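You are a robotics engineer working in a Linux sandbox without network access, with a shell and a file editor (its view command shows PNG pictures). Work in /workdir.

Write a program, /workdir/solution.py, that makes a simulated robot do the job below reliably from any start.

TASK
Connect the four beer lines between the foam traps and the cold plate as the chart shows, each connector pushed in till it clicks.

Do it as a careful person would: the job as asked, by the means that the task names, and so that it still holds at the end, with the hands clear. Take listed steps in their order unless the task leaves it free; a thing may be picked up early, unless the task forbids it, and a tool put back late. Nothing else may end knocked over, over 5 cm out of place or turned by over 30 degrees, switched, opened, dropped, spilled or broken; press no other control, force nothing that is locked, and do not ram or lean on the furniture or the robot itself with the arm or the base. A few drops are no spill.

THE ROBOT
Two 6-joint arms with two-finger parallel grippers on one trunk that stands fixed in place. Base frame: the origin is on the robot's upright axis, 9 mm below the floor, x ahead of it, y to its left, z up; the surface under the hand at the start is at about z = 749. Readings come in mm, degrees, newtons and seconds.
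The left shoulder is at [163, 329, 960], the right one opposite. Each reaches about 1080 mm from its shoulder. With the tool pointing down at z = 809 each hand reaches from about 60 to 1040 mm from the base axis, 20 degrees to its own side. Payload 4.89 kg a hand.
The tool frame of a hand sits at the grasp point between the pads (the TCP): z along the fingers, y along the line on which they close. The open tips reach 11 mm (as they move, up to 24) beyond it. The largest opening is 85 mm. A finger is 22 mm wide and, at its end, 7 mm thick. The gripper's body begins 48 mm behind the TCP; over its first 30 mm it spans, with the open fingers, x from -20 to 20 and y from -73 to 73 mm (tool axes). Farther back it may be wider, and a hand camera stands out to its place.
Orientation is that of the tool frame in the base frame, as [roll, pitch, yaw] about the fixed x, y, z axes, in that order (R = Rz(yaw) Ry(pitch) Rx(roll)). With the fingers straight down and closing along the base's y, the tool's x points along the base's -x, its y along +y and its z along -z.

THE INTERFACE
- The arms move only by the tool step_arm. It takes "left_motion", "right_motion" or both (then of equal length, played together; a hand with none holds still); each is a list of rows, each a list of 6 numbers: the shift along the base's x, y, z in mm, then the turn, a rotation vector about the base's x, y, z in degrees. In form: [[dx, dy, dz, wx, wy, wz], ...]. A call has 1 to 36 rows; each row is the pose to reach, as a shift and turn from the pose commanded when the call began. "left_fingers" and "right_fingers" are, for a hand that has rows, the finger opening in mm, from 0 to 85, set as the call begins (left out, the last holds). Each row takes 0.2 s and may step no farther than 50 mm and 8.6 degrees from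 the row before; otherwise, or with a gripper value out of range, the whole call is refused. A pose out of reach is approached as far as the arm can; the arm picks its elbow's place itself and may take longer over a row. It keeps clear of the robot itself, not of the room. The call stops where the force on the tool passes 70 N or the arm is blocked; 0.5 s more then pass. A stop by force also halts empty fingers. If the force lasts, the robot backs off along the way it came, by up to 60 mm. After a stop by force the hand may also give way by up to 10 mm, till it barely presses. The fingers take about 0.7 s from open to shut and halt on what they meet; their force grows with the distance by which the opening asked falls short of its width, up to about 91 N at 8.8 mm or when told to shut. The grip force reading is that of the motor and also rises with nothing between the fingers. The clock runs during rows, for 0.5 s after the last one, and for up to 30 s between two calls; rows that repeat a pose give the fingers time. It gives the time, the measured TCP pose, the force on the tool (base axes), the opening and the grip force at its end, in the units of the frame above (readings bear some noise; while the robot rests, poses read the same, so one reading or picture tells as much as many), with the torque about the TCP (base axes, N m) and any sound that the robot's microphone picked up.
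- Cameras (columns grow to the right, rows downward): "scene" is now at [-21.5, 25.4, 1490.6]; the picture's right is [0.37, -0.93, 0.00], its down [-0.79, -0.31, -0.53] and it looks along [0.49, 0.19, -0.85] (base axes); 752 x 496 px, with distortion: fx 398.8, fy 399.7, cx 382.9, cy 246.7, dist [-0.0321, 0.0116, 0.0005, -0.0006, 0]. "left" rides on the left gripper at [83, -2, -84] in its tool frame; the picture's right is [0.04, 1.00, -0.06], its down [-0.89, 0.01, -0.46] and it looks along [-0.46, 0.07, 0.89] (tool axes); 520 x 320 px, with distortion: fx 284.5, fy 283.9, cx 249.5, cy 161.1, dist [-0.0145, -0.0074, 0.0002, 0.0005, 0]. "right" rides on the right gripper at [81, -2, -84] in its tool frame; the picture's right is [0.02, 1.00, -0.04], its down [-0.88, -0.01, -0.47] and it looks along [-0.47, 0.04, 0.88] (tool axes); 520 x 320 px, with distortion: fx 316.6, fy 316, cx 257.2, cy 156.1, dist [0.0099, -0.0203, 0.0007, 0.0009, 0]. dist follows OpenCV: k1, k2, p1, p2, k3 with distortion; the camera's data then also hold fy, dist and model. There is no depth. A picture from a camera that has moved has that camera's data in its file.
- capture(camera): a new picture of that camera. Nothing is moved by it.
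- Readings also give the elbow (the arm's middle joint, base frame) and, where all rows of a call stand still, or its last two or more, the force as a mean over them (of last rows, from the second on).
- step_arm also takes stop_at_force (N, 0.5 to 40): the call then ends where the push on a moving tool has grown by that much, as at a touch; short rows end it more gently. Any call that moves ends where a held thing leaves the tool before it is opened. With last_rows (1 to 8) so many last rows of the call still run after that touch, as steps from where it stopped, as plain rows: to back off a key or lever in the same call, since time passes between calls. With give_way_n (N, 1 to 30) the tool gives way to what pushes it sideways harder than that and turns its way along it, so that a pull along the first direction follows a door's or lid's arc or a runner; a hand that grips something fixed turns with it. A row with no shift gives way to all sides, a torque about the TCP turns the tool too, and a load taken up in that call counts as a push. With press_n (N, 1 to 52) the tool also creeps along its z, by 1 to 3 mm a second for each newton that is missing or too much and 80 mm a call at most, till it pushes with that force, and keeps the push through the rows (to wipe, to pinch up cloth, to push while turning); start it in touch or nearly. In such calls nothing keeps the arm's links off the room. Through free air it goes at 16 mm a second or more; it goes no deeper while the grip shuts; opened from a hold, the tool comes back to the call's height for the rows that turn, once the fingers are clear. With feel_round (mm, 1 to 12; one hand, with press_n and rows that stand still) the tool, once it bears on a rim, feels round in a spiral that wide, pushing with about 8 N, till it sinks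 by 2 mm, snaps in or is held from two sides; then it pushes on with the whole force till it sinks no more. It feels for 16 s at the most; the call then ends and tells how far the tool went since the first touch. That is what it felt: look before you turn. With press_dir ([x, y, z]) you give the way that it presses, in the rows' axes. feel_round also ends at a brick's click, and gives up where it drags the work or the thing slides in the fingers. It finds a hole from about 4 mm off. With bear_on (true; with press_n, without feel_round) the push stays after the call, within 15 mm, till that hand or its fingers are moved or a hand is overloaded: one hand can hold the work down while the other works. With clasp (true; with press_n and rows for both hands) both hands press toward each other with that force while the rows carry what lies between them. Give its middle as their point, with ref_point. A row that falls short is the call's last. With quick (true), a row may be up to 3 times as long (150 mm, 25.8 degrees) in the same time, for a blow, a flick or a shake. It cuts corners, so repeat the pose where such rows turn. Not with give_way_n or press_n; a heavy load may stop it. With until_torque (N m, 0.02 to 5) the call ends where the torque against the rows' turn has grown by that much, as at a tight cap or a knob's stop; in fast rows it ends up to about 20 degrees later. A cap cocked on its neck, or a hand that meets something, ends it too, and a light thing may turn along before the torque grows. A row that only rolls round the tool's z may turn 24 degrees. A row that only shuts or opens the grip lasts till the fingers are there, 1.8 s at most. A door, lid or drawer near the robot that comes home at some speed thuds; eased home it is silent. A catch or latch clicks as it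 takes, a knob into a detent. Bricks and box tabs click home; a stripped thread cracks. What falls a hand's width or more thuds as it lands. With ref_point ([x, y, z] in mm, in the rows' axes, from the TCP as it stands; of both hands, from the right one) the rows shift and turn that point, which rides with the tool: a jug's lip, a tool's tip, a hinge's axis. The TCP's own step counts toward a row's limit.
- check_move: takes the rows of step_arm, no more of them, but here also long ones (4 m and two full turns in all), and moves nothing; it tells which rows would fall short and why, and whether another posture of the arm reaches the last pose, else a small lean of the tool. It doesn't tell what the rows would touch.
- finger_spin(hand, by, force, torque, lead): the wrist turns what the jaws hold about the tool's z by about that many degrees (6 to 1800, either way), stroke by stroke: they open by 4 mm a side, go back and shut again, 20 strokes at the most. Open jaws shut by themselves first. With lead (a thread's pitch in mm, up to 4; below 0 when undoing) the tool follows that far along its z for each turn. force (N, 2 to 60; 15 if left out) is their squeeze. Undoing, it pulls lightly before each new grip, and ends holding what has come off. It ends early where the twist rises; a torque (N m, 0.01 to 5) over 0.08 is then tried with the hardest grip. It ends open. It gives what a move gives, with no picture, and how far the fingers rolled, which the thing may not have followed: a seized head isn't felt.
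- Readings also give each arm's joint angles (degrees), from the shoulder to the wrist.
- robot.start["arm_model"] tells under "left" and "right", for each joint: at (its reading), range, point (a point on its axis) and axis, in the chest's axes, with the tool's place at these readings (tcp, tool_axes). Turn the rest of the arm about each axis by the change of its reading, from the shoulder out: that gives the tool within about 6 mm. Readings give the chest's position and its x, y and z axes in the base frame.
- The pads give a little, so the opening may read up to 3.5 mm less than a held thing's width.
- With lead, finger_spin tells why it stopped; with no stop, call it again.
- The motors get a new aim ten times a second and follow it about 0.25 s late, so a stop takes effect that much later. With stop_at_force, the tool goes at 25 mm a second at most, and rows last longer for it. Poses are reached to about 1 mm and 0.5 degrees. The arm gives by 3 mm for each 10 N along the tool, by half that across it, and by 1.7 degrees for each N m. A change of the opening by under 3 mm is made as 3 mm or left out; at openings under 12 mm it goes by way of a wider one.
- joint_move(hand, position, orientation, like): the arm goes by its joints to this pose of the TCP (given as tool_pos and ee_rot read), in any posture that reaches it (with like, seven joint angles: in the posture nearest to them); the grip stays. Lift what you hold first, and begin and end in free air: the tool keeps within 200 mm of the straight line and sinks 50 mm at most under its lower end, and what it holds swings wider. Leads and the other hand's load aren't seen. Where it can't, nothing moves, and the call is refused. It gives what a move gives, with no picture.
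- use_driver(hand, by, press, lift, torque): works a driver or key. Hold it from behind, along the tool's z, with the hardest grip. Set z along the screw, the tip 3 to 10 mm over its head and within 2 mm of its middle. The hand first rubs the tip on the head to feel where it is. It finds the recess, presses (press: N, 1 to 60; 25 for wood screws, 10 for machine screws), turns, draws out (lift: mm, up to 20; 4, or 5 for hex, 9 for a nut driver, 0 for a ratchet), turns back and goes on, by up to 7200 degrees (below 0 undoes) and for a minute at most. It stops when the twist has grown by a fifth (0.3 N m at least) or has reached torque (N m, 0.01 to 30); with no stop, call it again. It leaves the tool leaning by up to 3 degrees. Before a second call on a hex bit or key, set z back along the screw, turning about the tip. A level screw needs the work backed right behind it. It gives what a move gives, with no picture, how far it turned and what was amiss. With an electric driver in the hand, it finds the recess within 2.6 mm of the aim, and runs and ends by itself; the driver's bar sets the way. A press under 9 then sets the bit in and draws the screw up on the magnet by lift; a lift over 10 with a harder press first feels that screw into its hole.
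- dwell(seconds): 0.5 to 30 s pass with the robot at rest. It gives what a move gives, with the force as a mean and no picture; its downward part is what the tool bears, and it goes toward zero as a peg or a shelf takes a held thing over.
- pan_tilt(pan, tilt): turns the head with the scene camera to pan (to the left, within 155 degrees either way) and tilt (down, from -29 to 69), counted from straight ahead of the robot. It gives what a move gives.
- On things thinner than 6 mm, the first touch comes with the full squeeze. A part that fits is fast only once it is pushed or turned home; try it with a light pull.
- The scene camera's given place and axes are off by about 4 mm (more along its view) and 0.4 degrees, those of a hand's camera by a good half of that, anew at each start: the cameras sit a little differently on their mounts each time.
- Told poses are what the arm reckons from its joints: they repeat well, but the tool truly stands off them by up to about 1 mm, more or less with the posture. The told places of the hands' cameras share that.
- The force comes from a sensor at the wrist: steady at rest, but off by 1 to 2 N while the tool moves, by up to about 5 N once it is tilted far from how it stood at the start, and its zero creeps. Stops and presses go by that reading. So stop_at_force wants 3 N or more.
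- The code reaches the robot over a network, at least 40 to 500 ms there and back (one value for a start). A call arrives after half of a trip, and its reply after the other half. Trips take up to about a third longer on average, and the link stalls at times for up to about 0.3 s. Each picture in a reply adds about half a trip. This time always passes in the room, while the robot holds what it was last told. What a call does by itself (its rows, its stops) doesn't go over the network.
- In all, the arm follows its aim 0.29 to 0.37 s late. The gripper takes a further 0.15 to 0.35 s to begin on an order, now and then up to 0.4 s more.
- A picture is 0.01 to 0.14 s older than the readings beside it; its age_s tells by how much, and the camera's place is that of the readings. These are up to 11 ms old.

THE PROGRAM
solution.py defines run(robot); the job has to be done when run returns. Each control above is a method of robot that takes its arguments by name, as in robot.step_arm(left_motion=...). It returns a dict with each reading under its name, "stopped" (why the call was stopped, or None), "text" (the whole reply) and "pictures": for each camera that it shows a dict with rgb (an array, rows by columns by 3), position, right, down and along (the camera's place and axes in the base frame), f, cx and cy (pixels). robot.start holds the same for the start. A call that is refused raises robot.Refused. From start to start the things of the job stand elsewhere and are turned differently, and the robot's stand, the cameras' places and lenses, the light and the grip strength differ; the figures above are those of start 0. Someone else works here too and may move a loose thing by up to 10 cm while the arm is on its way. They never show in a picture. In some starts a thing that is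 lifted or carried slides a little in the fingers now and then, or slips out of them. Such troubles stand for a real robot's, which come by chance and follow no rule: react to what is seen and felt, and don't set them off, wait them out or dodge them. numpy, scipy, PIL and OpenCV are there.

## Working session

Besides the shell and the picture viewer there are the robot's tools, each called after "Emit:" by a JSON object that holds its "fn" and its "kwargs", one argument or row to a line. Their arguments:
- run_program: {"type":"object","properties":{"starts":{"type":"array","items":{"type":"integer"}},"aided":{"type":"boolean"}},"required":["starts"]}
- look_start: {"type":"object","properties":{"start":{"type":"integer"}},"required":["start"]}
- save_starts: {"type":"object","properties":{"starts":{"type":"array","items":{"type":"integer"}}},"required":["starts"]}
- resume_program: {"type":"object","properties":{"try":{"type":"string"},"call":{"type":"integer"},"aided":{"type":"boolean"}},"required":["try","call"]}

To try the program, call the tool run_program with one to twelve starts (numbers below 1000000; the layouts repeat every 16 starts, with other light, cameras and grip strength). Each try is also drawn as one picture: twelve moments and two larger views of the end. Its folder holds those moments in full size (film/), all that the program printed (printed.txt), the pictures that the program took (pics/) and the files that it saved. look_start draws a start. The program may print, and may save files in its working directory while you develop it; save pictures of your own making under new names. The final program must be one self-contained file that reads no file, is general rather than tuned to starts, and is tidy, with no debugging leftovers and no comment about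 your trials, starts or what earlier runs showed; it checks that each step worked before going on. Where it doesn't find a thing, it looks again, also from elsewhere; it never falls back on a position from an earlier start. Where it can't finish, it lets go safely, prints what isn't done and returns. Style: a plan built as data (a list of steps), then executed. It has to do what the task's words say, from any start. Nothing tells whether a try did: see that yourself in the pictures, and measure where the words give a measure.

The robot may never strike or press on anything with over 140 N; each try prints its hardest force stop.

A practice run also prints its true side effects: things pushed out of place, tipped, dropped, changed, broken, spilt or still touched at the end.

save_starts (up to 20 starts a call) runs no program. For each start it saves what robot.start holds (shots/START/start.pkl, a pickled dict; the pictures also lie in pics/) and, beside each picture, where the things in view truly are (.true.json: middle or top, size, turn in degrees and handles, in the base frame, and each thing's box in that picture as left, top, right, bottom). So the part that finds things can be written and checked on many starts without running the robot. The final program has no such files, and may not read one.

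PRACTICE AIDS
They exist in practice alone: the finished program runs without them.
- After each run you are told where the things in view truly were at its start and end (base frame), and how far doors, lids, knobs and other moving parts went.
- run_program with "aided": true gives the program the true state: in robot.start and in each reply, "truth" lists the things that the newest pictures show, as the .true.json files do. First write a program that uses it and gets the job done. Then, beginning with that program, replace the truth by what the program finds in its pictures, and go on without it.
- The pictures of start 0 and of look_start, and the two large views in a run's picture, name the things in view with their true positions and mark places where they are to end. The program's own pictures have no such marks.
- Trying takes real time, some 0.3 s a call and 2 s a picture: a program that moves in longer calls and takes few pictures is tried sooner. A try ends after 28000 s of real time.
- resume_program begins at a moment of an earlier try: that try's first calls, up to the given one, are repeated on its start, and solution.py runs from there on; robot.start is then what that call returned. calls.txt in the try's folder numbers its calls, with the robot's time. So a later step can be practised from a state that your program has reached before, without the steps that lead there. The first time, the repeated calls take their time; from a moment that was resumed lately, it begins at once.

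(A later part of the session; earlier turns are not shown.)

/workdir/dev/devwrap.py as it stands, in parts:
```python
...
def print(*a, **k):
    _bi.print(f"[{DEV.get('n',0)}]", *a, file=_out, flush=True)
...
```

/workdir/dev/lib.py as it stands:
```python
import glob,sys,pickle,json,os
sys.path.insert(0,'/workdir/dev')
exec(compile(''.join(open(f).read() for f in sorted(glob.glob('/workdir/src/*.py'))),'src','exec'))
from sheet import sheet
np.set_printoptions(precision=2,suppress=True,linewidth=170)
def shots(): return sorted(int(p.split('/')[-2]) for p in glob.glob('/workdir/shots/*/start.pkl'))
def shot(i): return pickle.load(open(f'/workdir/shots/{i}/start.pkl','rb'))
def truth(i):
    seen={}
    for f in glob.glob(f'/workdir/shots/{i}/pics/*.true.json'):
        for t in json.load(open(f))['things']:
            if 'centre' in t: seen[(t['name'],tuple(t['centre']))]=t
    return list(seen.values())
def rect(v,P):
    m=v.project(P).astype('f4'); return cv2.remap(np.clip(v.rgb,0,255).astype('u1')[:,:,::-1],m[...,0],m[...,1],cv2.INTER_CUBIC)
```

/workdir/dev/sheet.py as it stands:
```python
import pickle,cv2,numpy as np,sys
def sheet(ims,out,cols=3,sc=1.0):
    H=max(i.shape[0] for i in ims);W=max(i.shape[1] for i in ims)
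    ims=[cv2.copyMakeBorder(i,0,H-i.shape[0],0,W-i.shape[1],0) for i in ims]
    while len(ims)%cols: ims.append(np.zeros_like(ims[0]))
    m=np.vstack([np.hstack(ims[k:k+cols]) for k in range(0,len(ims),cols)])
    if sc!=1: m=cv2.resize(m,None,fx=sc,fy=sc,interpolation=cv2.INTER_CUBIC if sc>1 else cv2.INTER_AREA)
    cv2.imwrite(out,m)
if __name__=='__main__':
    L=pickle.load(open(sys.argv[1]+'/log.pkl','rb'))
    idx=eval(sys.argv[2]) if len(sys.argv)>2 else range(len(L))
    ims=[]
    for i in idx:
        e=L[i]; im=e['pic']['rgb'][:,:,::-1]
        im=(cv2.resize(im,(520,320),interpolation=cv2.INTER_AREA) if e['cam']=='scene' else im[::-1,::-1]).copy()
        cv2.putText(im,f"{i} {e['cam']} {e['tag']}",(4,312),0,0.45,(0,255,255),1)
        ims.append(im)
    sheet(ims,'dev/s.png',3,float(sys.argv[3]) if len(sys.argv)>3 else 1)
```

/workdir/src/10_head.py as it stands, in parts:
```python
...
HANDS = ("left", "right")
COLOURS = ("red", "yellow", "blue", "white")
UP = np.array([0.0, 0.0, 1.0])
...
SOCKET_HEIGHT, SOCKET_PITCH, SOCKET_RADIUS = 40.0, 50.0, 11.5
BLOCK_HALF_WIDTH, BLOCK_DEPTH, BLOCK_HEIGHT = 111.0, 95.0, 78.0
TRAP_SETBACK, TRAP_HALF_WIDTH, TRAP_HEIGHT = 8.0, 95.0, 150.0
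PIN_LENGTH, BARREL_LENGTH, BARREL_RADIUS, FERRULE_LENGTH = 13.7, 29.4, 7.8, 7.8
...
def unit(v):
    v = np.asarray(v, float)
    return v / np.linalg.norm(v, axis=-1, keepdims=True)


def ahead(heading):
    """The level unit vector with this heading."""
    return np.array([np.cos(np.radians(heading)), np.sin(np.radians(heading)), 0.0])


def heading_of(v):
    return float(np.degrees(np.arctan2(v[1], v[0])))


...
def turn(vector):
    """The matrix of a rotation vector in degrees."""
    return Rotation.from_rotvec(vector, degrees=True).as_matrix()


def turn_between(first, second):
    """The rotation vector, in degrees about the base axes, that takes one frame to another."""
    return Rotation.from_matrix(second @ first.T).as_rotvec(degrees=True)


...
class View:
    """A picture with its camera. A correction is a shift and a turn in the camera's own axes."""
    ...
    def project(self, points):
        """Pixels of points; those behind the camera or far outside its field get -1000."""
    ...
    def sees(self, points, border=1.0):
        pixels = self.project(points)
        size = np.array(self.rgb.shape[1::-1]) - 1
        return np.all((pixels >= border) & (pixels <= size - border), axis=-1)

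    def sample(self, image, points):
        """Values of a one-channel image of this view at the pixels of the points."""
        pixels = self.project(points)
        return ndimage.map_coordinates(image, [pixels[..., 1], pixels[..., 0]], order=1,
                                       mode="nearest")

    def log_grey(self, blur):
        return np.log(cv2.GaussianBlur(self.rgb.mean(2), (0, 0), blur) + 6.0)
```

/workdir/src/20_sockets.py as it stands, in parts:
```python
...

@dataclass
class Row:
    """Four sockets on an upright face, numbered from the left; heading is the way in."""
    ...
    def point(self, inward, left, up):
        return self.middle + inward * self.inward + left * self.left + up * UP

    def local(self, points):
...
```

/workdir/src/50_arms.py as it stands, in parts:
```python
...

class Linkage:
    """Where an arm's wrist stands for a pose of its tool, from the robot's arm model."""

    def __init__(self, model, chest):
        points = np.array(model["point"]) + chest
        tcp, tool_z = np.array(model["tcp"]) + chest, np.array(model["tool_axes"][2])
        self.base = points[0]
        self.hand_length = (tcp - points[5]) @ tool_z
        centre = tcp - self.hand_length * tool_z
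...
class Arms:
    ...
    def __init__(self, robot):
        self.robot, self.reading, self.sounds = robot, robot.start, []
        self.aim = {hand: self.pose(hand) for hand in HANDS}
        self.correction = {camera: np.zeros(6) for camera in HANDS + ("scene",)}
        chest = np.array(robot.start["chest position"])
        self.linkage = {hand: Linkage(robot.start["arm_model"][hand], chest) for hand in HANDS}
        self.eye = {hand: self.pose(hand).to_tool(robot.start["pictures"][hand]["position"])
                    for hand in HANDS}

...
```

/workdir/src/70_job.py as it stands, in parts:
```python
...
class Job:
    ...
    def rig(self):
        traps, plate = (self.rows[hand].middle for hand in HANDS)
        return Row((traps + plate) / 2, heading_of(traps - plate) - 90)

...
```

View /workdir/dev/s.png

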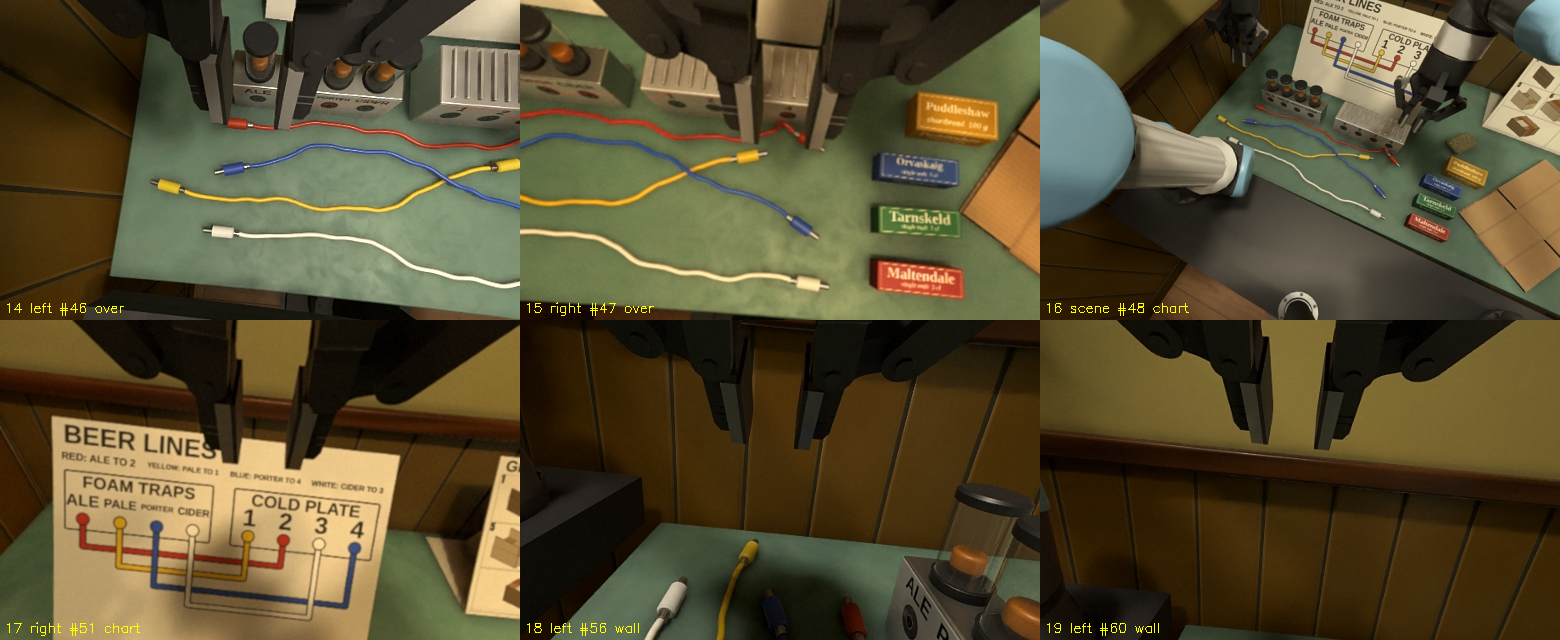

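```bash
cd /workdir && cat > dev/wall2.py <<'E'
from lib import *
for s in (8,9,13):
    L=pickle.load(open(f'runs/009_start{s}/log.pkl','rb')); I=pickle.load(open(f'runs/009_start{s}/info.pkl','rb'))
    a,b=I['rows']['left'][0],I['rows']['right'][0]; rig=Row((a+b)/2,heading_of(a-b)-90)
    vs=[View(e['pic'],e['corr']) for e in L if e['kind']=='wall']
    if len(vs)<2: print(s,'few'); continue
    res=[]
    for y in range(350,1100,10):
        X,Z=np.meshgrid(np.arange(-700,500,3.),np.arange(-200,500,3.))
        P=rig.middle+X[...,None]*rig.inward+y*rig.left+Z[...,None]*UP
        m=np.ones(X.shape,bool); ims=[]
        for v in vs:
            g=v.log_grey(1)-v.log_grey(5)
            px=v.project(P)
            m&=v.sees(P)&~((px[...,1]>180)&(abs(px[...,0]-250)<220))
            ims.append(v.sample(g,P))
        res.append((np.corrcoef(ims[0][m],ims[1][m])[0,1] if m.sum()>500 else 0,y))
    print(s,sorted(res)[::-1][:4])
E
python3 dev/wall2.py
```

```text
8 [(np.float64(0.6771330656391923), 950), (np.float64(0.6767721253837106), 980), (np.float64(0.6747362478182618), 990), (np.float64(0.6711289070197382), 1000)]
9 [(np.float64(0.8119584348694361), 1000), (np.float64(0.8033612173567853), 990), (np.float64(0.8015235544016557), 1010), (np.float64(0.7820111923254939), 980)]
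13 [(np.float64(0.8591089704155966), 980), (np.float64(0.857270469836115), 970), (np.float64(0.8558190386851389), 960), (np.float64(0.8532188327674938), 950)]
```

```bash
cd /workdir && cat > dev/wall2.py <<'E'
from lib import *
ims=[]
for s in (9,):
    L=pickle.load(open(f'runs/009_start{s}/log.pkl','rb')); I=pickle.load(open(f'runs/009_start{s}/info.pkl','rb'))
    a,b=I['rows']['left'][0],I['rows']['right'][0]; rig=Row((a+b)/2,heading_of(a-b)-90)
    vs=[View(e['pic'],e['corr']) for e in L if e['kind']=='wall' or e['cam']=='scene']
    for y in (400,980):
        X,Z=np.meshgrid(np.arange(-900,700,3.),np.arange(500,-600,-3.))
        P=rig.middle+X[...,None]*rig.inward+y*rig.left+Z[...,None]*UP
        for v in vs:
            ims.append(cv2.convertScaleAbs(rect(v,P),alpha=2))
sheet(ims,'dev/s.png',3)
E
python3 dev/wall2.py
```

```text
(no output)
```

View /workdir/dev/s.png

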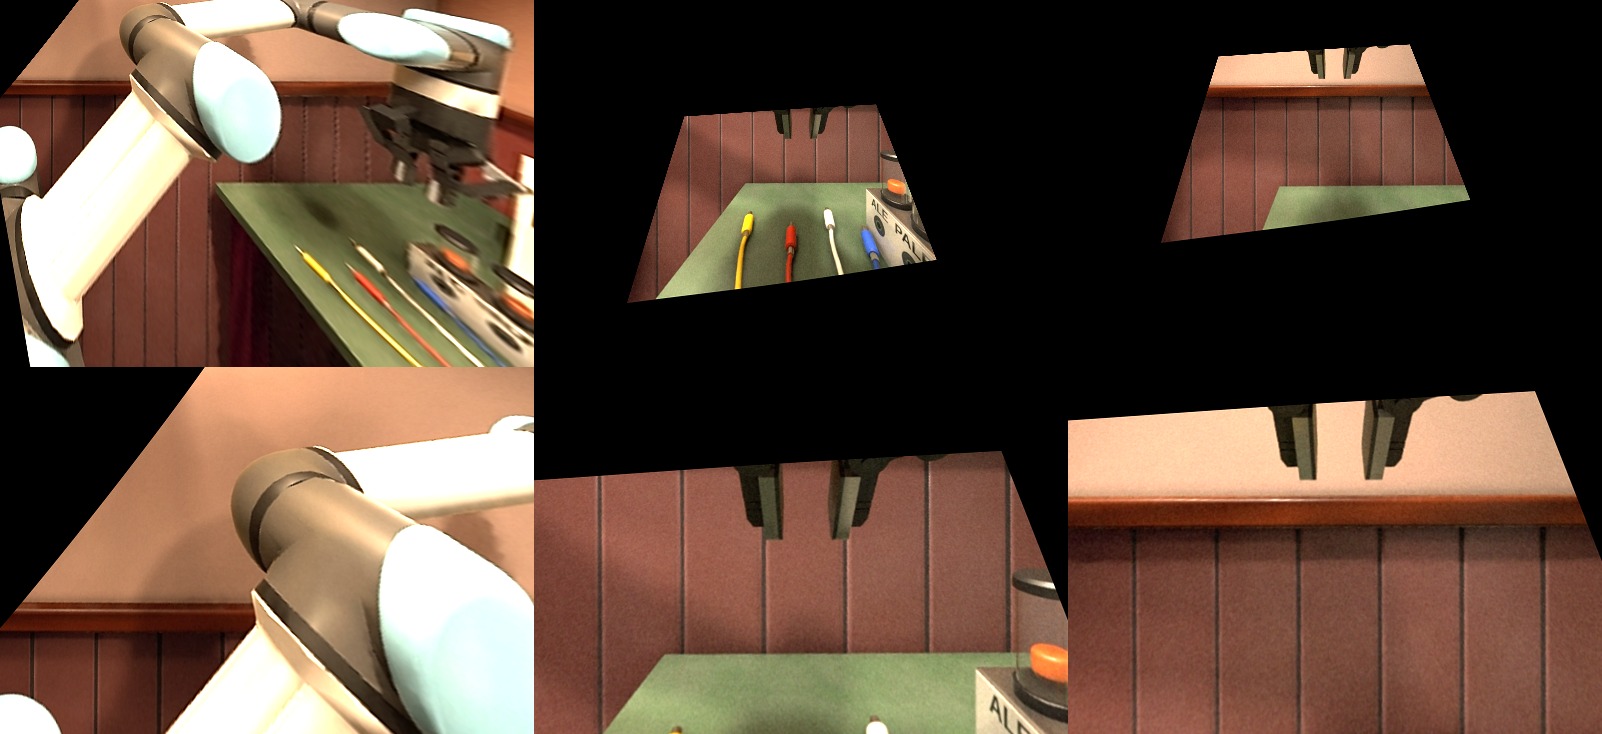

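```bash
cd /workdir && cat > dev/col.py <<'E'
from lib import *
import matplotlib; matplotlib.use('Agg'); import matplotlib.pyplot as plt
E
python3 -c "import matplotlib" ; python3 -c "import sklearn"; cat >> dev/lib.py <<'E'
_rows=pickle.load(open('/workdir/dev/rows.pkl','rb'))
def rig_of(i):
    (a,_),(b,_)=_rows[i]; return Row((a+b)/2,heading_of(a-b)-90)
E
cat > dev/col.py <<'E'
from lib import *
from lib import _rows
D=[];tabs=[]
for i in shots():
    if i not in _rows: continue
    T=[t for t in truth(i) if 'connector' in t['name']]
    if not T: continue
    rig=rig_of(i); tz=min(t['centre'][2] for t in T)-8; s=shot(i)
    for cam in HANDS:
        v=View(s['pictures'][cam]); lg=np.log(cv2.GaussianBlur(v.rgb,(0,0),1.0)+6)
        X,Y=np.meshgrid(np.arange(-240,-20,4.),np.arange(-290,350,4.))
        P=rig.middle*[1,1,0]+X[...,None]*rig.inward+Y[...,None]*rig.left+tz*UP
        P=P[v.sees(P)&(v.project(P)[...,1]<190)]
        if len(P)<300: continue
        tab=np.array([np.median(v.sample(lg[...,c],P)) for c in range(3)]); tabs.append(np.exp(tab)-6)
        for t in T:
            c=np.array(t['centre'],float)
            if v.sees(c,8) and v.project(c)[1]<200:
                D.append((COLOURS.index(t['name'].split()[0]),i,*[v.sample(lg[...,k],c[None])[0] for k in range(3)],*tab))
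D=np.array(D); tabs=np.array(tabs); print(len(D),np.quantile(tabs,[0,.1,.5,.9,1],axis=0))
im=np.full((600,1800,3),90,'u1'); col=[(0,0,255),(0,255,255),(255,80,0),(255,255,255)]
for d in D:
    for k,(x,y) in enumerate([(d[2]-d[3],d[4]-d[3]),((d[2]-d[5])-(d[3]-d[6]),(d[4]-d[7])-(d[3]-d[6])),((d[2]-d[5])-(d[3]-d[6]),d[3]-d[6])]):
        cv2.circle(im,(int(k*600+250+x*150),int(300-y*150)),2,col[int(d[0])],-1)
    cv2.circle(im,(int(250+(d[5]-d[6])*150),int(300-(d[7]-d[6])*150)),2,(0,255,0),-1)
for k in range(3):
    for u in (-1,0,1,2):
        cv2.line(im,(k*600+250+u*150,0),(k*600+250+u*150,600),(0,0,0) if u==0 else (70,70,70)); cv2.line(im,(0,300+u*150),(1800,300+u*150),(0,0,0) if u==0 else (70,70,70))
cv2.imwrite('dev/s.png',im)
E
python3 dev/col.py
```

```text
239 [[ 61.39  65.71  35.44]
 [ 73.76  79.8   57.9 ]
 [100.08 107.29  75.82]
 [118.42 131.4   93.83]
 [154.61 163.07 126.9 ]]Traceback (most recent call last):
  File "<string>", line 1, in <module>
    import matplotlib
ModuleNotFoundError: No module named 'matplotlib'
Traceback (most recent call last):
  File "<string>", line 1, in <module>
    import sklearn
ModuleNotFoundError: No module named 'sklearn'
```

View /workdir/dev/s.png

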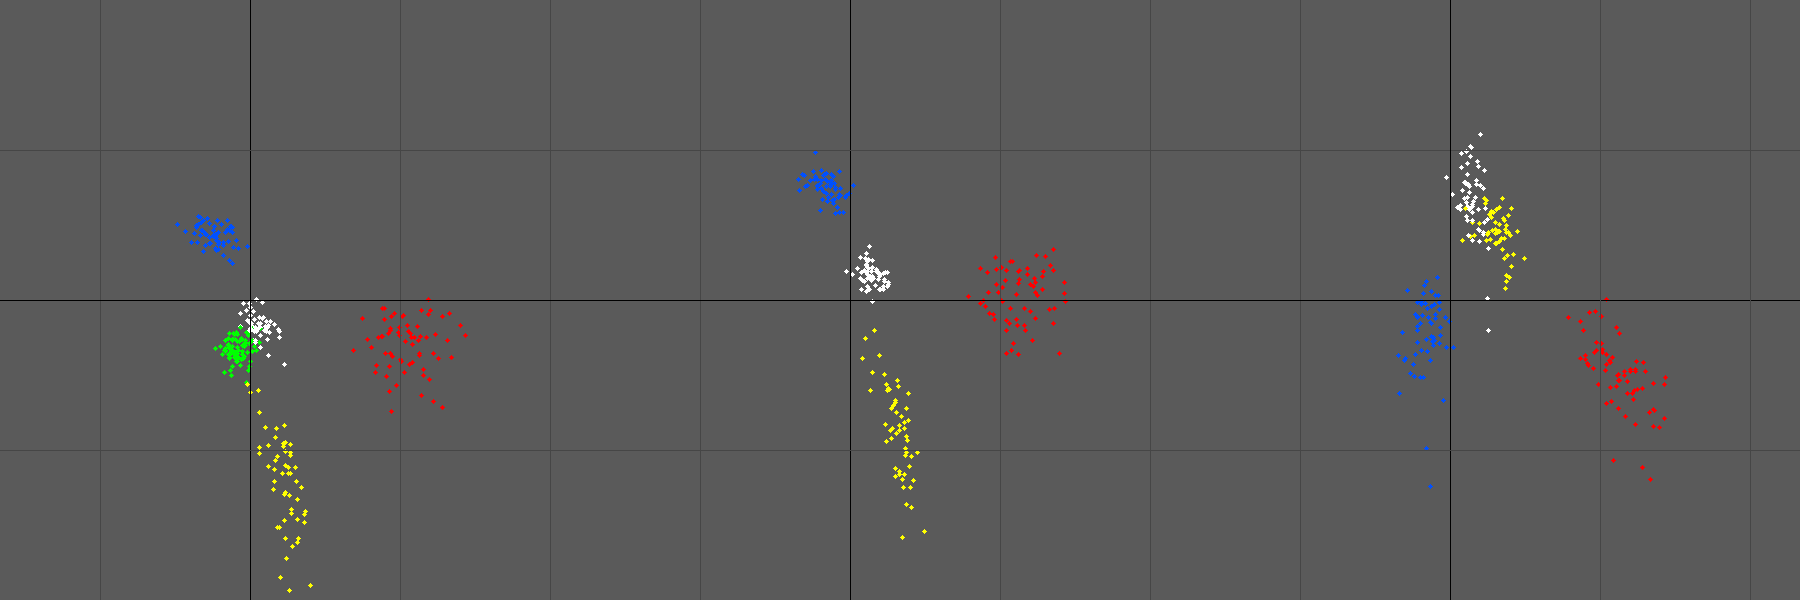

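```bash
cd /workdir && python3 - <<'E'
import sys; sys.path.insert(0,'dev')
from lib import *
import collections
c=collections.Counter()
for i in shots():
    if i>31: break
    T=[t for t in truth(i) if 'connector' in t['name']]
    if not T: continue
    z=min(t['centre'][2] for t in T)
    print(i,[(t.get('tilt'),int(t['centre'][2]-z)) for t in T],T[0]['size'])
print(T[0]); print([t for t in truth(i) if 'beer line' in t['name']][0])
E
ls runs/006_start0 runs/005_start0 runs/004_start0; cat dev/base0.py | head -80
```

```text
0 [(90, 0), (90, 0), (90, 0), (90, 0), (90, 0), (90, 0), (90, 0), (90, 0)] [16.0, 16.0, 52.0]
1 [(90, 0), (90, 0), (90, 0), (90, 0), (90, 0), (90, 0), (90, 0)] [16.0, 16.0, 52.0]
2 [(90, 1), (90, 1), (90, 1), (90, 1), (90, 0), (90, 1), (90, 1), (90, 1)] [15.0, 15.0, 50.0]
3 [(90, 0), (90, 0), (90, 0), (90, 0), (90, 0), (90, 0), (90, 0), (90, 0)] [15.0, 15.0, 50.0]
5 [(90, 1), (90, 1), (90, 1), (90, 1), (90, 0), (90, 1), (90, 1), (90, 1)] [16.0, 16.0, 51.0]
7 [(90, 0), (90, 0), (90, 0), (90, 0), (90, 0), (90, 0), (90, 0), (90, 0)] [16.0, 16.0, 51.0]
8 [(90, 0), (74, 3), (90, 0), (90, 0), (90, 0), (90, 0), (90, 0)] [16.0, 16.0, 51.0]
9 [(90, 0), (90, 0), (90, 0), (90, 0), (90, 0), (90, 0), (90, 0), (90, 0)] [15.0, 15.0, 49.0]
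11 [(90, 0), (90, 0), (90, 0), (90, 0), (90, 0), (90, 0), (90, 0), (90, 0)] [16.0, 16.0, 50.0]
12 [(90, 0), (90, 0), (90, 0), (90, 0), (90, 0), (90, 0), (90, 0), (90, 0)] [15.0, 15.0, 50.0]
13 [(88, 0), (87, 0), (90, 0), (90, 0), (90, 0), (90, 0), (90, 0), (90, 0)] [16.0, 16.0, 52.0]
14 [(90, 0), (90, 0), (90, 0), (90, 0), (90, 0), (90, 0), (90, 0), (90, 0)] [16.0, 16.0, 52.0]
15 [(90, 0), (90, 0), (90, 0), (90, 0), (90, 0), (90, 0), (90, 0), (93, 0)] [15.0, 15.0, 49.0]
16 [(90, 0), (90, 0), (90, 0), (90, 0), (90, 0), (90, 0), (90, 0), (90, 0)] [16.0, 16.0, 52.0]
17 [(90, 0), (90, 0), (90, 0), (90, 0), (90, 0), (90, 0), (90, 0)] [16.0, 16.0, 52.0]
18 [(90, 1), (90, 1), (90, 1), (90, 1), (90, 0), (90, 0), (90, 1), (90, 1)] [15.0, 15.0, 50.0]
19 [(90, 0), (90, 0), (90, 0), (90, 0), (90, 0), (90, 0), (90, 0), (90, 0)] [15.0, 15.0, 50.0]
21 [(90, 1), (90, 1), (90, 1), (90, 1), (90, 0), (90, 1), (90, 1), (90, 1)] [16.0, 16.0, 51.0]
23 [(90, 0), (90, 0), (90, 0), (90, 0), (90, 0), (90, 0), (90, 0)] [16.0, 16.0, 51.0]
24 [(90, 0), (75, 3), (90, 0), (90, 0), (90, 0), (90, 0), (90, 0)] [16.0, 16.0, 51.0]
25 [(90, 0), (90, 0), (90, 0), (90, 0), (90, 0), (90, 0), (90, 0), (90, 0)] [15.0, 15.0, 49.0]
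26 [(90, 0), (90, 0), (95, 2), (91, 0), (90, 0), (90, 0), (86, 1), (90, 0)] [16.0, 16.0, 52.0]
27 [(90, 0), (90, 0), (90, 0), (90, 0), (90, 0), (90, 0), (90, 0), (90, 0)] [16.0, 16.0, 50.0]
28 [(90, 0), (90, 0), (90, 0), (90, 0), (90, 0), (90, 0), (90, 0), (90, 0)] [15.0, 15.0, 50.0]
29 [(88, 0), (87, 0), (90, 0), (90, 0), (90, 0), (90, 0), (90, 0), (90, 0)] [16.0, 16.0, 52.0]
30 [(90, 0), (90, 0), (90, 0), (90, 0), (90, 0), (90, 0), (90, 0), (90, 0)] [16.0, 16.0, 52.0]
31 [(90, 0), (90, 0), (90, 0), (90, 0), (90, 0), (90, 0), (89, 0), (92, 0)] [15.0, 15.0, 49.0]
{'name': 'red connector', 'centre': [430.0, 443.0, 749.0], 'size': [15.0, 15.0, 49.0], 'yaw': 157.0, 'tilt': 90, 'foot_top_z': [741.0, 756.0], 'box': [230, 14, 274, 41]}
{'name': 'red beer line', 'centre': [408.0, 241.0, 753.0], 'corners': [[381.0, 462.0, 757.0], [426.0, 19.0, 757.0], [426.0, 19.0, 757.0], [381.0, 462.0, 757.0]], 'top_z': 757.0, 'box': [-16, 119, 253, 174]}
runs/004_start0:
calls.txt
film
film.png
log.pkl
out.txt
pics
printed.txt
solution.py

runs/005_start0:
calls.txt
film
film.png
log.pkl
out.txt
pics
printed.txt
solution.py

runs/006_start0:
calls.txt
film
film.png
out.txt
pics
printed.txt
res.pkl
solution.py
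import numpy as np, pickle, cv2
from scipy.spatial.transform import Rotation as Rot
def toolR(head, lean, side=0.0):
    return (Rot.from_euler('z',head,degrees=True)*Rot.from_euler('x',side,degrees=True)*Rot.from_euler('y',-lean,degrees=True)).as_matrix()@np.diag([-1.,1,-1])
class B:
    def __init__(s,robot):
        s.r=robot; s.last=robot.start; s.log=[]; s.cmd={h:s.pose(h) for h in('left','right')}; s.out=open('out.txt','w')
    def pr(s,*a): print(*a,file=s.out,flush=True)
    def pose(s,h):
        return np.array(s.last[h+'_tool_pos'],float),Rot.from_euler('xyz',s.last[h+'_ee_rot'],degrees=True).as_matrix()
    def go(s,h,p,R=None,f=None,step=45,q=False,hold=0,**kw):
        p0,R0=s.cmd[h]; p=np.array(p,float)
        if R is None: R=R0
        d=np.array(p,float)-p0; w=Rot.from_matrix(R@R0.T).as_rotvec(degrees=True)
        n=int(max(1,np.ceil(np.linalg.norm(d)/step),np.ceil(np.linalg.norm(w)/8)))
        n=min(n,36-hold)
        rows=[list(map(float,np.r_[d,w]*min(i+1,n)/n)) for i in range(n+hold)]
        a={h+'_motion':rows}
        if f is not None: a[h+'_fingers']=f
        s.last=s.r.step_arm(**a,**kw)
        p1,R1=s.pose(h)
        s.cmd[h]=(p,R)
        if s.last['stopped'] and np.linalg.norm(d)>0:
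            s.cmd[h]=(p0+d*((p1-p0)@d)/(d@d),R)
        extra={k:v for k,v in s.last.items() if not any(k.startswith(x) for x in('left','right','chest','head','text','stopped','pictures','truth'))}
        if not q: s.pr('go',h,np.round(p,1),'at',p1,np.round(Rot.from_matrix(R1@R.T).as_rotvec(degrees=True),1),'F',s.last[h+'_ft_force'],s.last[h+'_wrist_torque'],'gap',s.last[h+'_finger_gap'],(s.last['stopped'] or '')[:20],extra)
        return s.last
    def cap(s,c,tag='',name=None):
        r=s.r.capture(camera=c)
        s.log.append(dict(tag=tag,cam=c,pic=r['pictures'][c],read={k:v for k,v in s.last.items() if k not in('pictures','arm_model')},truth=r.get('truth')))
        if name: s.pr([t for t in r['truth'] if t['name'].startswith(name)])
        return r
    def save(s):
        pickle.dump(s.log,open('log.pkl','wb'))
```

```bash
cd /workdir && cat > src/30_shapes.py <<'E'
# -------------------------------------------------------------------------------------- shapes

@dataclass
class Pose:
    position: np.ndarray
    axes: np.ndarray

    def shifted(self, shift):
        return Pose(self.position + shift, self.axes)

    def drawn_back(self, distance):
        return self.shifted(-distance * self.axes[:, 2])

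    def to_base(self, points):
        return np.asarray(points, float) @ self.axes.T + self.position

    def to_tool(self, points):
        return (np.asarray(points, float) - self.position) @ self.axes

    def toward(self, other, share):
        return Pose(self.position + share * (other.position - self.position),
                    turn(share * turn_between(self.axes, other.axes)) @ self.axes)

    def row_to(self, other):
        return np.r_[other.position - self.position, turn_between(self.axes, other.axes)].tolist()


def pose_with(axes, tool_point, place):
    """The pose with these axes that brings a point of the tool frame to a place."""
    return Pose(place - axes @ np.asarray(tool_point, float), axes)


def corners(low, high):
    return np.array(list(itertools.product(*zip(low, high))), float)


def tip_reach(gap):
    """How far the finger tips stand beyond the TCP at this opening."""
    return np.interp(gap, [16, 26, 36, 60, 85], [24.4, 23.9, 23.0, 19.0, 11.0])


def finger_points(gap, side):
    """Points on the outline of one finger and its links, in the tool frame."""
    heights = [-48, -27, -12, 2, tip_reach(gap)]
    z = np.linspace(heights[0], heights[-1], 14)
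    half_width = np.interp(z, heights, [20, 20, 12, 11, 11])
    thickness = np.interp(z, heights, [39, 31, 16, 9, 7])
    return np.vstack([np.c_[x * half_width, side * (gap / 2 + y * thickness), z]
                      for x in (-1, 1) for y in (0, 1)])


def hand_points(gap):
    """Points on the outline of a gripper with its camera and wrist, in the tool frame."""
    body = [corners((-20, -65, -78), (20, 65, -62)), corners((68, -18, -112), (102, 18, -72))]
    rings = [radius * ahead(angle) + z * UP for angle in range(0, 360, 30)
             for radius, z in ((42, -85), (42, -115), (48, -145), (48, -180))]
    return np.vstack([finger_points(gap, -1), finger_points(gap, 1)] + body + rings)


class Rig:
    """The two blocks. Its frame lies on the table between them, in the plane of their faces."""

    def __init__(self, traps, plate, table=None):
        self.rows = {"left": traps, "right": plate}
        self.scale = (traps.pitch + plate.pitch) / (2 * SOCKET_PITCH)
        middle = (traps.middle + plate.middle) / 2
        self.table = middle[2] - self.scale * SOCKET_HEIGHT if table is None else table
        self.frame = Row(np.r_[middle[:2], self.table], heading_of(traps.middle - plate.middle) - 90)
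        self.solids = [self.box(row, 0, BLOCK_HALF_WIDTH, BLOCK_HEIGHT) for row in (traps, plate)]
        self.solids.append(self.box(traps, TRAP_SETBACK, TRAP_HALF_WIDTH, TRAP_HEIGHT))

    def box(self, row, setback, half_width, height):
        foot = self.frame.local(row.middle) * [1, 1, 0]
        return (foot + self.scale * np.array([setback, -half_width, -20]),
                foot + self.scale * np.array([BLOCK_DEPTH, half_width, height]))

    def clearance(self, points):
        """The least distance from points to the blocks and to what is plugged into them."""
        local = self.frame.local(points)
        return min(np.linalg.norm(local - np.clip(local, low, high), axis=-1).min()
                   for low, high in self.solids)

    def outlines(self):
        return [self.frame.point(*corners(low * [1, 1, 0], high).T) for low, high in self.solids]


E
cat > src/40_table.py <<'E'
# --------------------------------------------------------------------------- lines on the table

def ramp(values, low, high):
    return np.clip((values - low) / (high - low), 0.0, 1.0)


def chroma(rgb):
    """Red and blue against green, as log ratios."""
    logs = np.log(rgb + 6.0)
    return logs[..., ::2] - logs[..., 1:2]


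def strong_colours(tint):
    """How surely a chroma, counted from that of the background, is red, yellow or blue."""
    redder, bluer = tint[..., 0], tint[..., 1]
    hue, depth = np.degrees(np.arctan2(bluer, redder)), np.hypot(redder, bluer)
    return {"red": ramp(depth, 0.3, 0.65) * ramp(abs(hue), 38, 26),
            "yellow": ramp(depth, 0.15, 0.45) * ramp(abs(hue + 72), 32, 22),
            "blue": ramp(depth, 0.22, 0.5) * ramp(abs(hue - 105), 35, 24)}


@dataclass
class Piece:
    """A barrel or a bit of tube on the table; heading is toward the line's end."""
    colour: str
    centre: np.ndarray
    heading: float
    score: float
    radius: float = BARREL_RADIUS

    def point(self, along, across=0.0):
        along, across = (np.asarray(a, float)[..., None] for a in (along, across))
        return self.centre + along * ahead(self.heading) + across * ahead(self.heading + 90)


class TopView:
    """Pictures redrawn from above: for each cell, the lines' colours and whether it is bare."""

    def __init__(self, frame, low, high, cell):
        self.frame, self.low, self.cell = frame, np.asarray(low, float), cell
        self.x, self.y = np.meshgrid(*(np.arange(a, b, cell) for a, b in zip(low, high)),
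                                     indexing="ij")
        self.points = frame.point(self.x, self.y, BARREL_RADIUS)
        self.paint = {colour: np.zeros(self.x.shape, np.float32) for colour in COLOURS}
        self.clutter = np.ones(self.x.shape, np.float32)
        self.seen = np.zeros(self.x.shape, np.float32)
        self.steepness = np.zeros(self.x.shape, np.float32)

    def add(self, view, hiding, table_chroma=None):
        """Draw in a view, less what the convex shapes hide. Gives the table's chroma in it."""
        hidden = np.zeros(view.rgb.shape[:2], np.uint8)
        for shape in hiding:
            pixels = view.project(shape)
            pixels = pixels[pixels[:, 0] > -999].astype(np.int32)
            if len(pixels) > 2:
                cv2.fillConvexPoly(hidden, cv2.convexHull(pixels), 1)
        hidden = cv2.dilate(hidden, np.ones((3, 3))).astype(np.float32)
        seen = view.sees(self.points) & (view.sample(hidden, self.points) < 0.5)
        if seen.sum() < 100:
            return table_chroma
        smooth = cv2.GaussianBlur(view.rgb, (0, 0), 0.8)
        rgb = np.dstack([view.sample(smooth[..., k], self.points) for k in range(3)])
        if table_chroma is None:
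            middle = seen & (abs(self.x + 130) < 110) & (abs(self.y) < 280)
            table_chroma = np.median(chroma(rgb)[middle if middle.sum() > 100 else seen], axis=0)
        tint = chroma(rgb) - table_chroma
        light = np.log(rgb[..., 1:].mean(2) + 6.0)
        light[~seen] = np.median(light[seen])
        ground = cv2.medianBlur((45 * light).astype(np.uint8), int(26 / self.cell) * 2 + 1) / 45.0
        paint = strong_colours(tint)
        paint["white"] = (ramp(light - ground + 0.6 * tint.sum(2).clip(None, 0.3), 0.2, 0.42)
                          * ramp(tint.sum(2), 0.0, 0.12) * ramp(sum(paint.values()), 0.7, 0.2))
        clutter = np.maximum(ramp(np.linalg.norm(tint, axis=2), 0.25, 0.5), sum(paint.values()))
        steepness = seen * unit(view.position - self.points)[..., 2]
        better = steepness > self.steepness
        for old, new in [(self.clutter, clutter), (self.seen, seen), (self.steepness, steepness)]:
            old[better] = new[better]
        for colour in COLOURS:
            self.paint[colour][better] = paint[colour][better]
        return table_chroma

    def at(self, image, points, outside=0.0):
        index = (self.frame.local(points)[..., :2] - self.low) / self.cell
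        return ndimage.map_coordinates(image, np.moveaxis(index, -1, 0), order=1, cval=outside)

    def stencil(self, heading, patches):
        """A filter that adds up weighted means over (along, across, weight) rectangles."""
        steps = np.arange(-int(52 / self.cell), int(52 / self.cell) + 1) * self.cell
        x, y = np.meshgrid(steps, steps, indexing="ij")
        c, s, _ = ahead(heading - self.frame.heading)
        kernel = np.zeros(x.shape, np.float32)
        for along, across, weight in patches:
            patch = np.ones(x.shape)
            for value, (low, high) in ((c * x + s * y, along), (c * y - s * x, across)):
                patch *= ramp(np.minimum(value - low, high - value), -self.cell / 2, self.cell / 2)
            kernel += weight * patch / patch.sum()
        return kernel

    def matches(self, colour, headings, patches, least):
        """Places and headings where a colour has the shape of the patches, the best first."""
        scores = np.array([cv2.filter2D(self.paint[colour], -1, self.stencil(heading, patches),
                                        borderType=cv2.BORDER_CONSTANT) for heading in headings])
        best = scores.max(0)
        peaks = (best == ndimage.maximum_filter(best, int(14 / self.cell) | 1)) & (best > least)
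        found = zip(self.points[peaks], np.asarray(headings)[scores.argmax(0)[peaks]], best[peaks])
        return sorted((Piece(colour, *match) for match in found), key=lambda piece: -piece.score)

    def connectors(self, colour, headings=range(0, 360, 10)):
        """A barrel is wider than its tube, has the tube behind it and none of its colour ahead."""
        patches = [((-14, 14), (-4, 4), 0.3), ((-14, 14), (4, 7.5), 0.45), ((-14, 14), (-7.5, -4), 0.45),
                   ((-15, 15), (9.5, 15), -0.6), ((-15, 15), (-15, -9.5), -0.6),
                   ((16, 24), (-8, 8), -0.3), ((24, 44), (-9, 9), -0.7),
                   ((-46, -26), (-4, 4), 0.45),
                   ((-26, -17), (6, 13), -0.25), ((-26, -17), (-13, -6), -0.25)]
        found = []
        for piece in self.matches(colour, headings, patches, 0.3):
            if all(np.linalg.norm(piece.centre - other.centre) > 45 for other in found):
                found.append(piece)
        return found


E
python3 - <<'E'
import re
s=open('/workdir/src/50_arms.py').read()
a=s.index('@dataclass\nclass Pose'); b=s.index('class Linkage')
s=s[:a]+s[b:]
open('/workdir/src/50_arms.py','w').write(s)
s=open('/workdir/src/20_sockets.py').read()
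s=s.replace('''        return self.middle + inward * self.inward + left * self.left + up * UP
''','''        inward, left, up = (np.asarray(a, float)[..., None] for a in (inward, left, up))
        return self.middle + inward * self.inward + left * self.left + up * UP
''')
open('/workdir/src/20_sockets.py','w').write(s)
E
cat >> dev/lib.py <<'E'
def pose_of(read,hand):
    return Pose(np.array(read[hand+'_tool_pos'],float),Rotation.from_euler('xyz',read[hand+'_ee_rot'],degrees=True).as_matrix())
def hiding(read,rig):
    return rig.outlines()+[pose_of(read,h).to_base(finger_points(read[h+'_finger_gap'],s)) for h in HANDS for s in(-1,1)]
BGR=dict(red=(0,0,255),yellow=(0,255,255),blue=(255,80,0),white=(255,255,255))
def draw_top(top,pieces=(),T=(),sc=1.5):
    im=(top.seen*60)[...,None]*np.array([.6,1,.6])+ (top.clutter.clip(0,1)*top.seen)[...,None]*np.array([60,-30,60])
    for c in COLOURS: im=im*(1-top.paint[c][...,None])+top.paint[c][...,None]*np.array(BGR[c])
    im=cv2.resize(im.clip(0,255).astype('u1')[::-1,::-1],None,fx=sc,fy=sc)
    def px(p):
        i=(top.frame.local(p)[:2]-top.low)/top.cell; return (int(im.shape[1]-(i[1]+.5)*sc),int(im.shape[0]-(i[0]+.5)*sc))
    for p in pieces:
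        cv2.line(im,px(p.centre),px(p.point(35)),(0,255,0),1); cv2.circle(im,px(p.centre),2,(0,160,0),-1); cv2.putText(im,f'{p.score:.2f}',px(p.point(0,14)),0,.35,BGR[p.colour])
    return im
def load_run(d):
    L=pickle.load(open(d+'/log.pkl','rb')); I=pickle.load(open(d+'/info.pkl','rb'))
    return L,I,Rig(*[Row(*I['rows'][h]) for h in HANDS],I.get('table'))
E
cat > dev/t_top.py <<'E'
from lib import *
import time
ims=[]
for d in sys.argv[1:]:
    L,I,rig=load_run(d); t=time.time()
    top=TopView(rig.frame,(-330,-400),(60,440),2.0)
    for e in [e for e in L if e['kind']=='over'][:2]: top.add(View(e['pic'],e['corr']),hiding(e['read'],rig))
    P=[p for c in COLOURS for p in top.connectors(c)[:3]]; print(time.time()-t,rig.table,rig.scale)
    ims.append(draw_top(top,P,sc=1.8)); cv2.putText(ims[-1],d[-7:],(5,15),0,.5,(0,255,0))
sheet(ims,'dev/s.png',2)
E
python3 dev/t_top.py runs/009_*
```

```text
0.9514148235321045 730.2359319780221 0.9999417715339349
0.8021688461303711 731.4003211782453 0.9809116583664718
0.915463924407959 747.7112560594202 0.95369164900747
```

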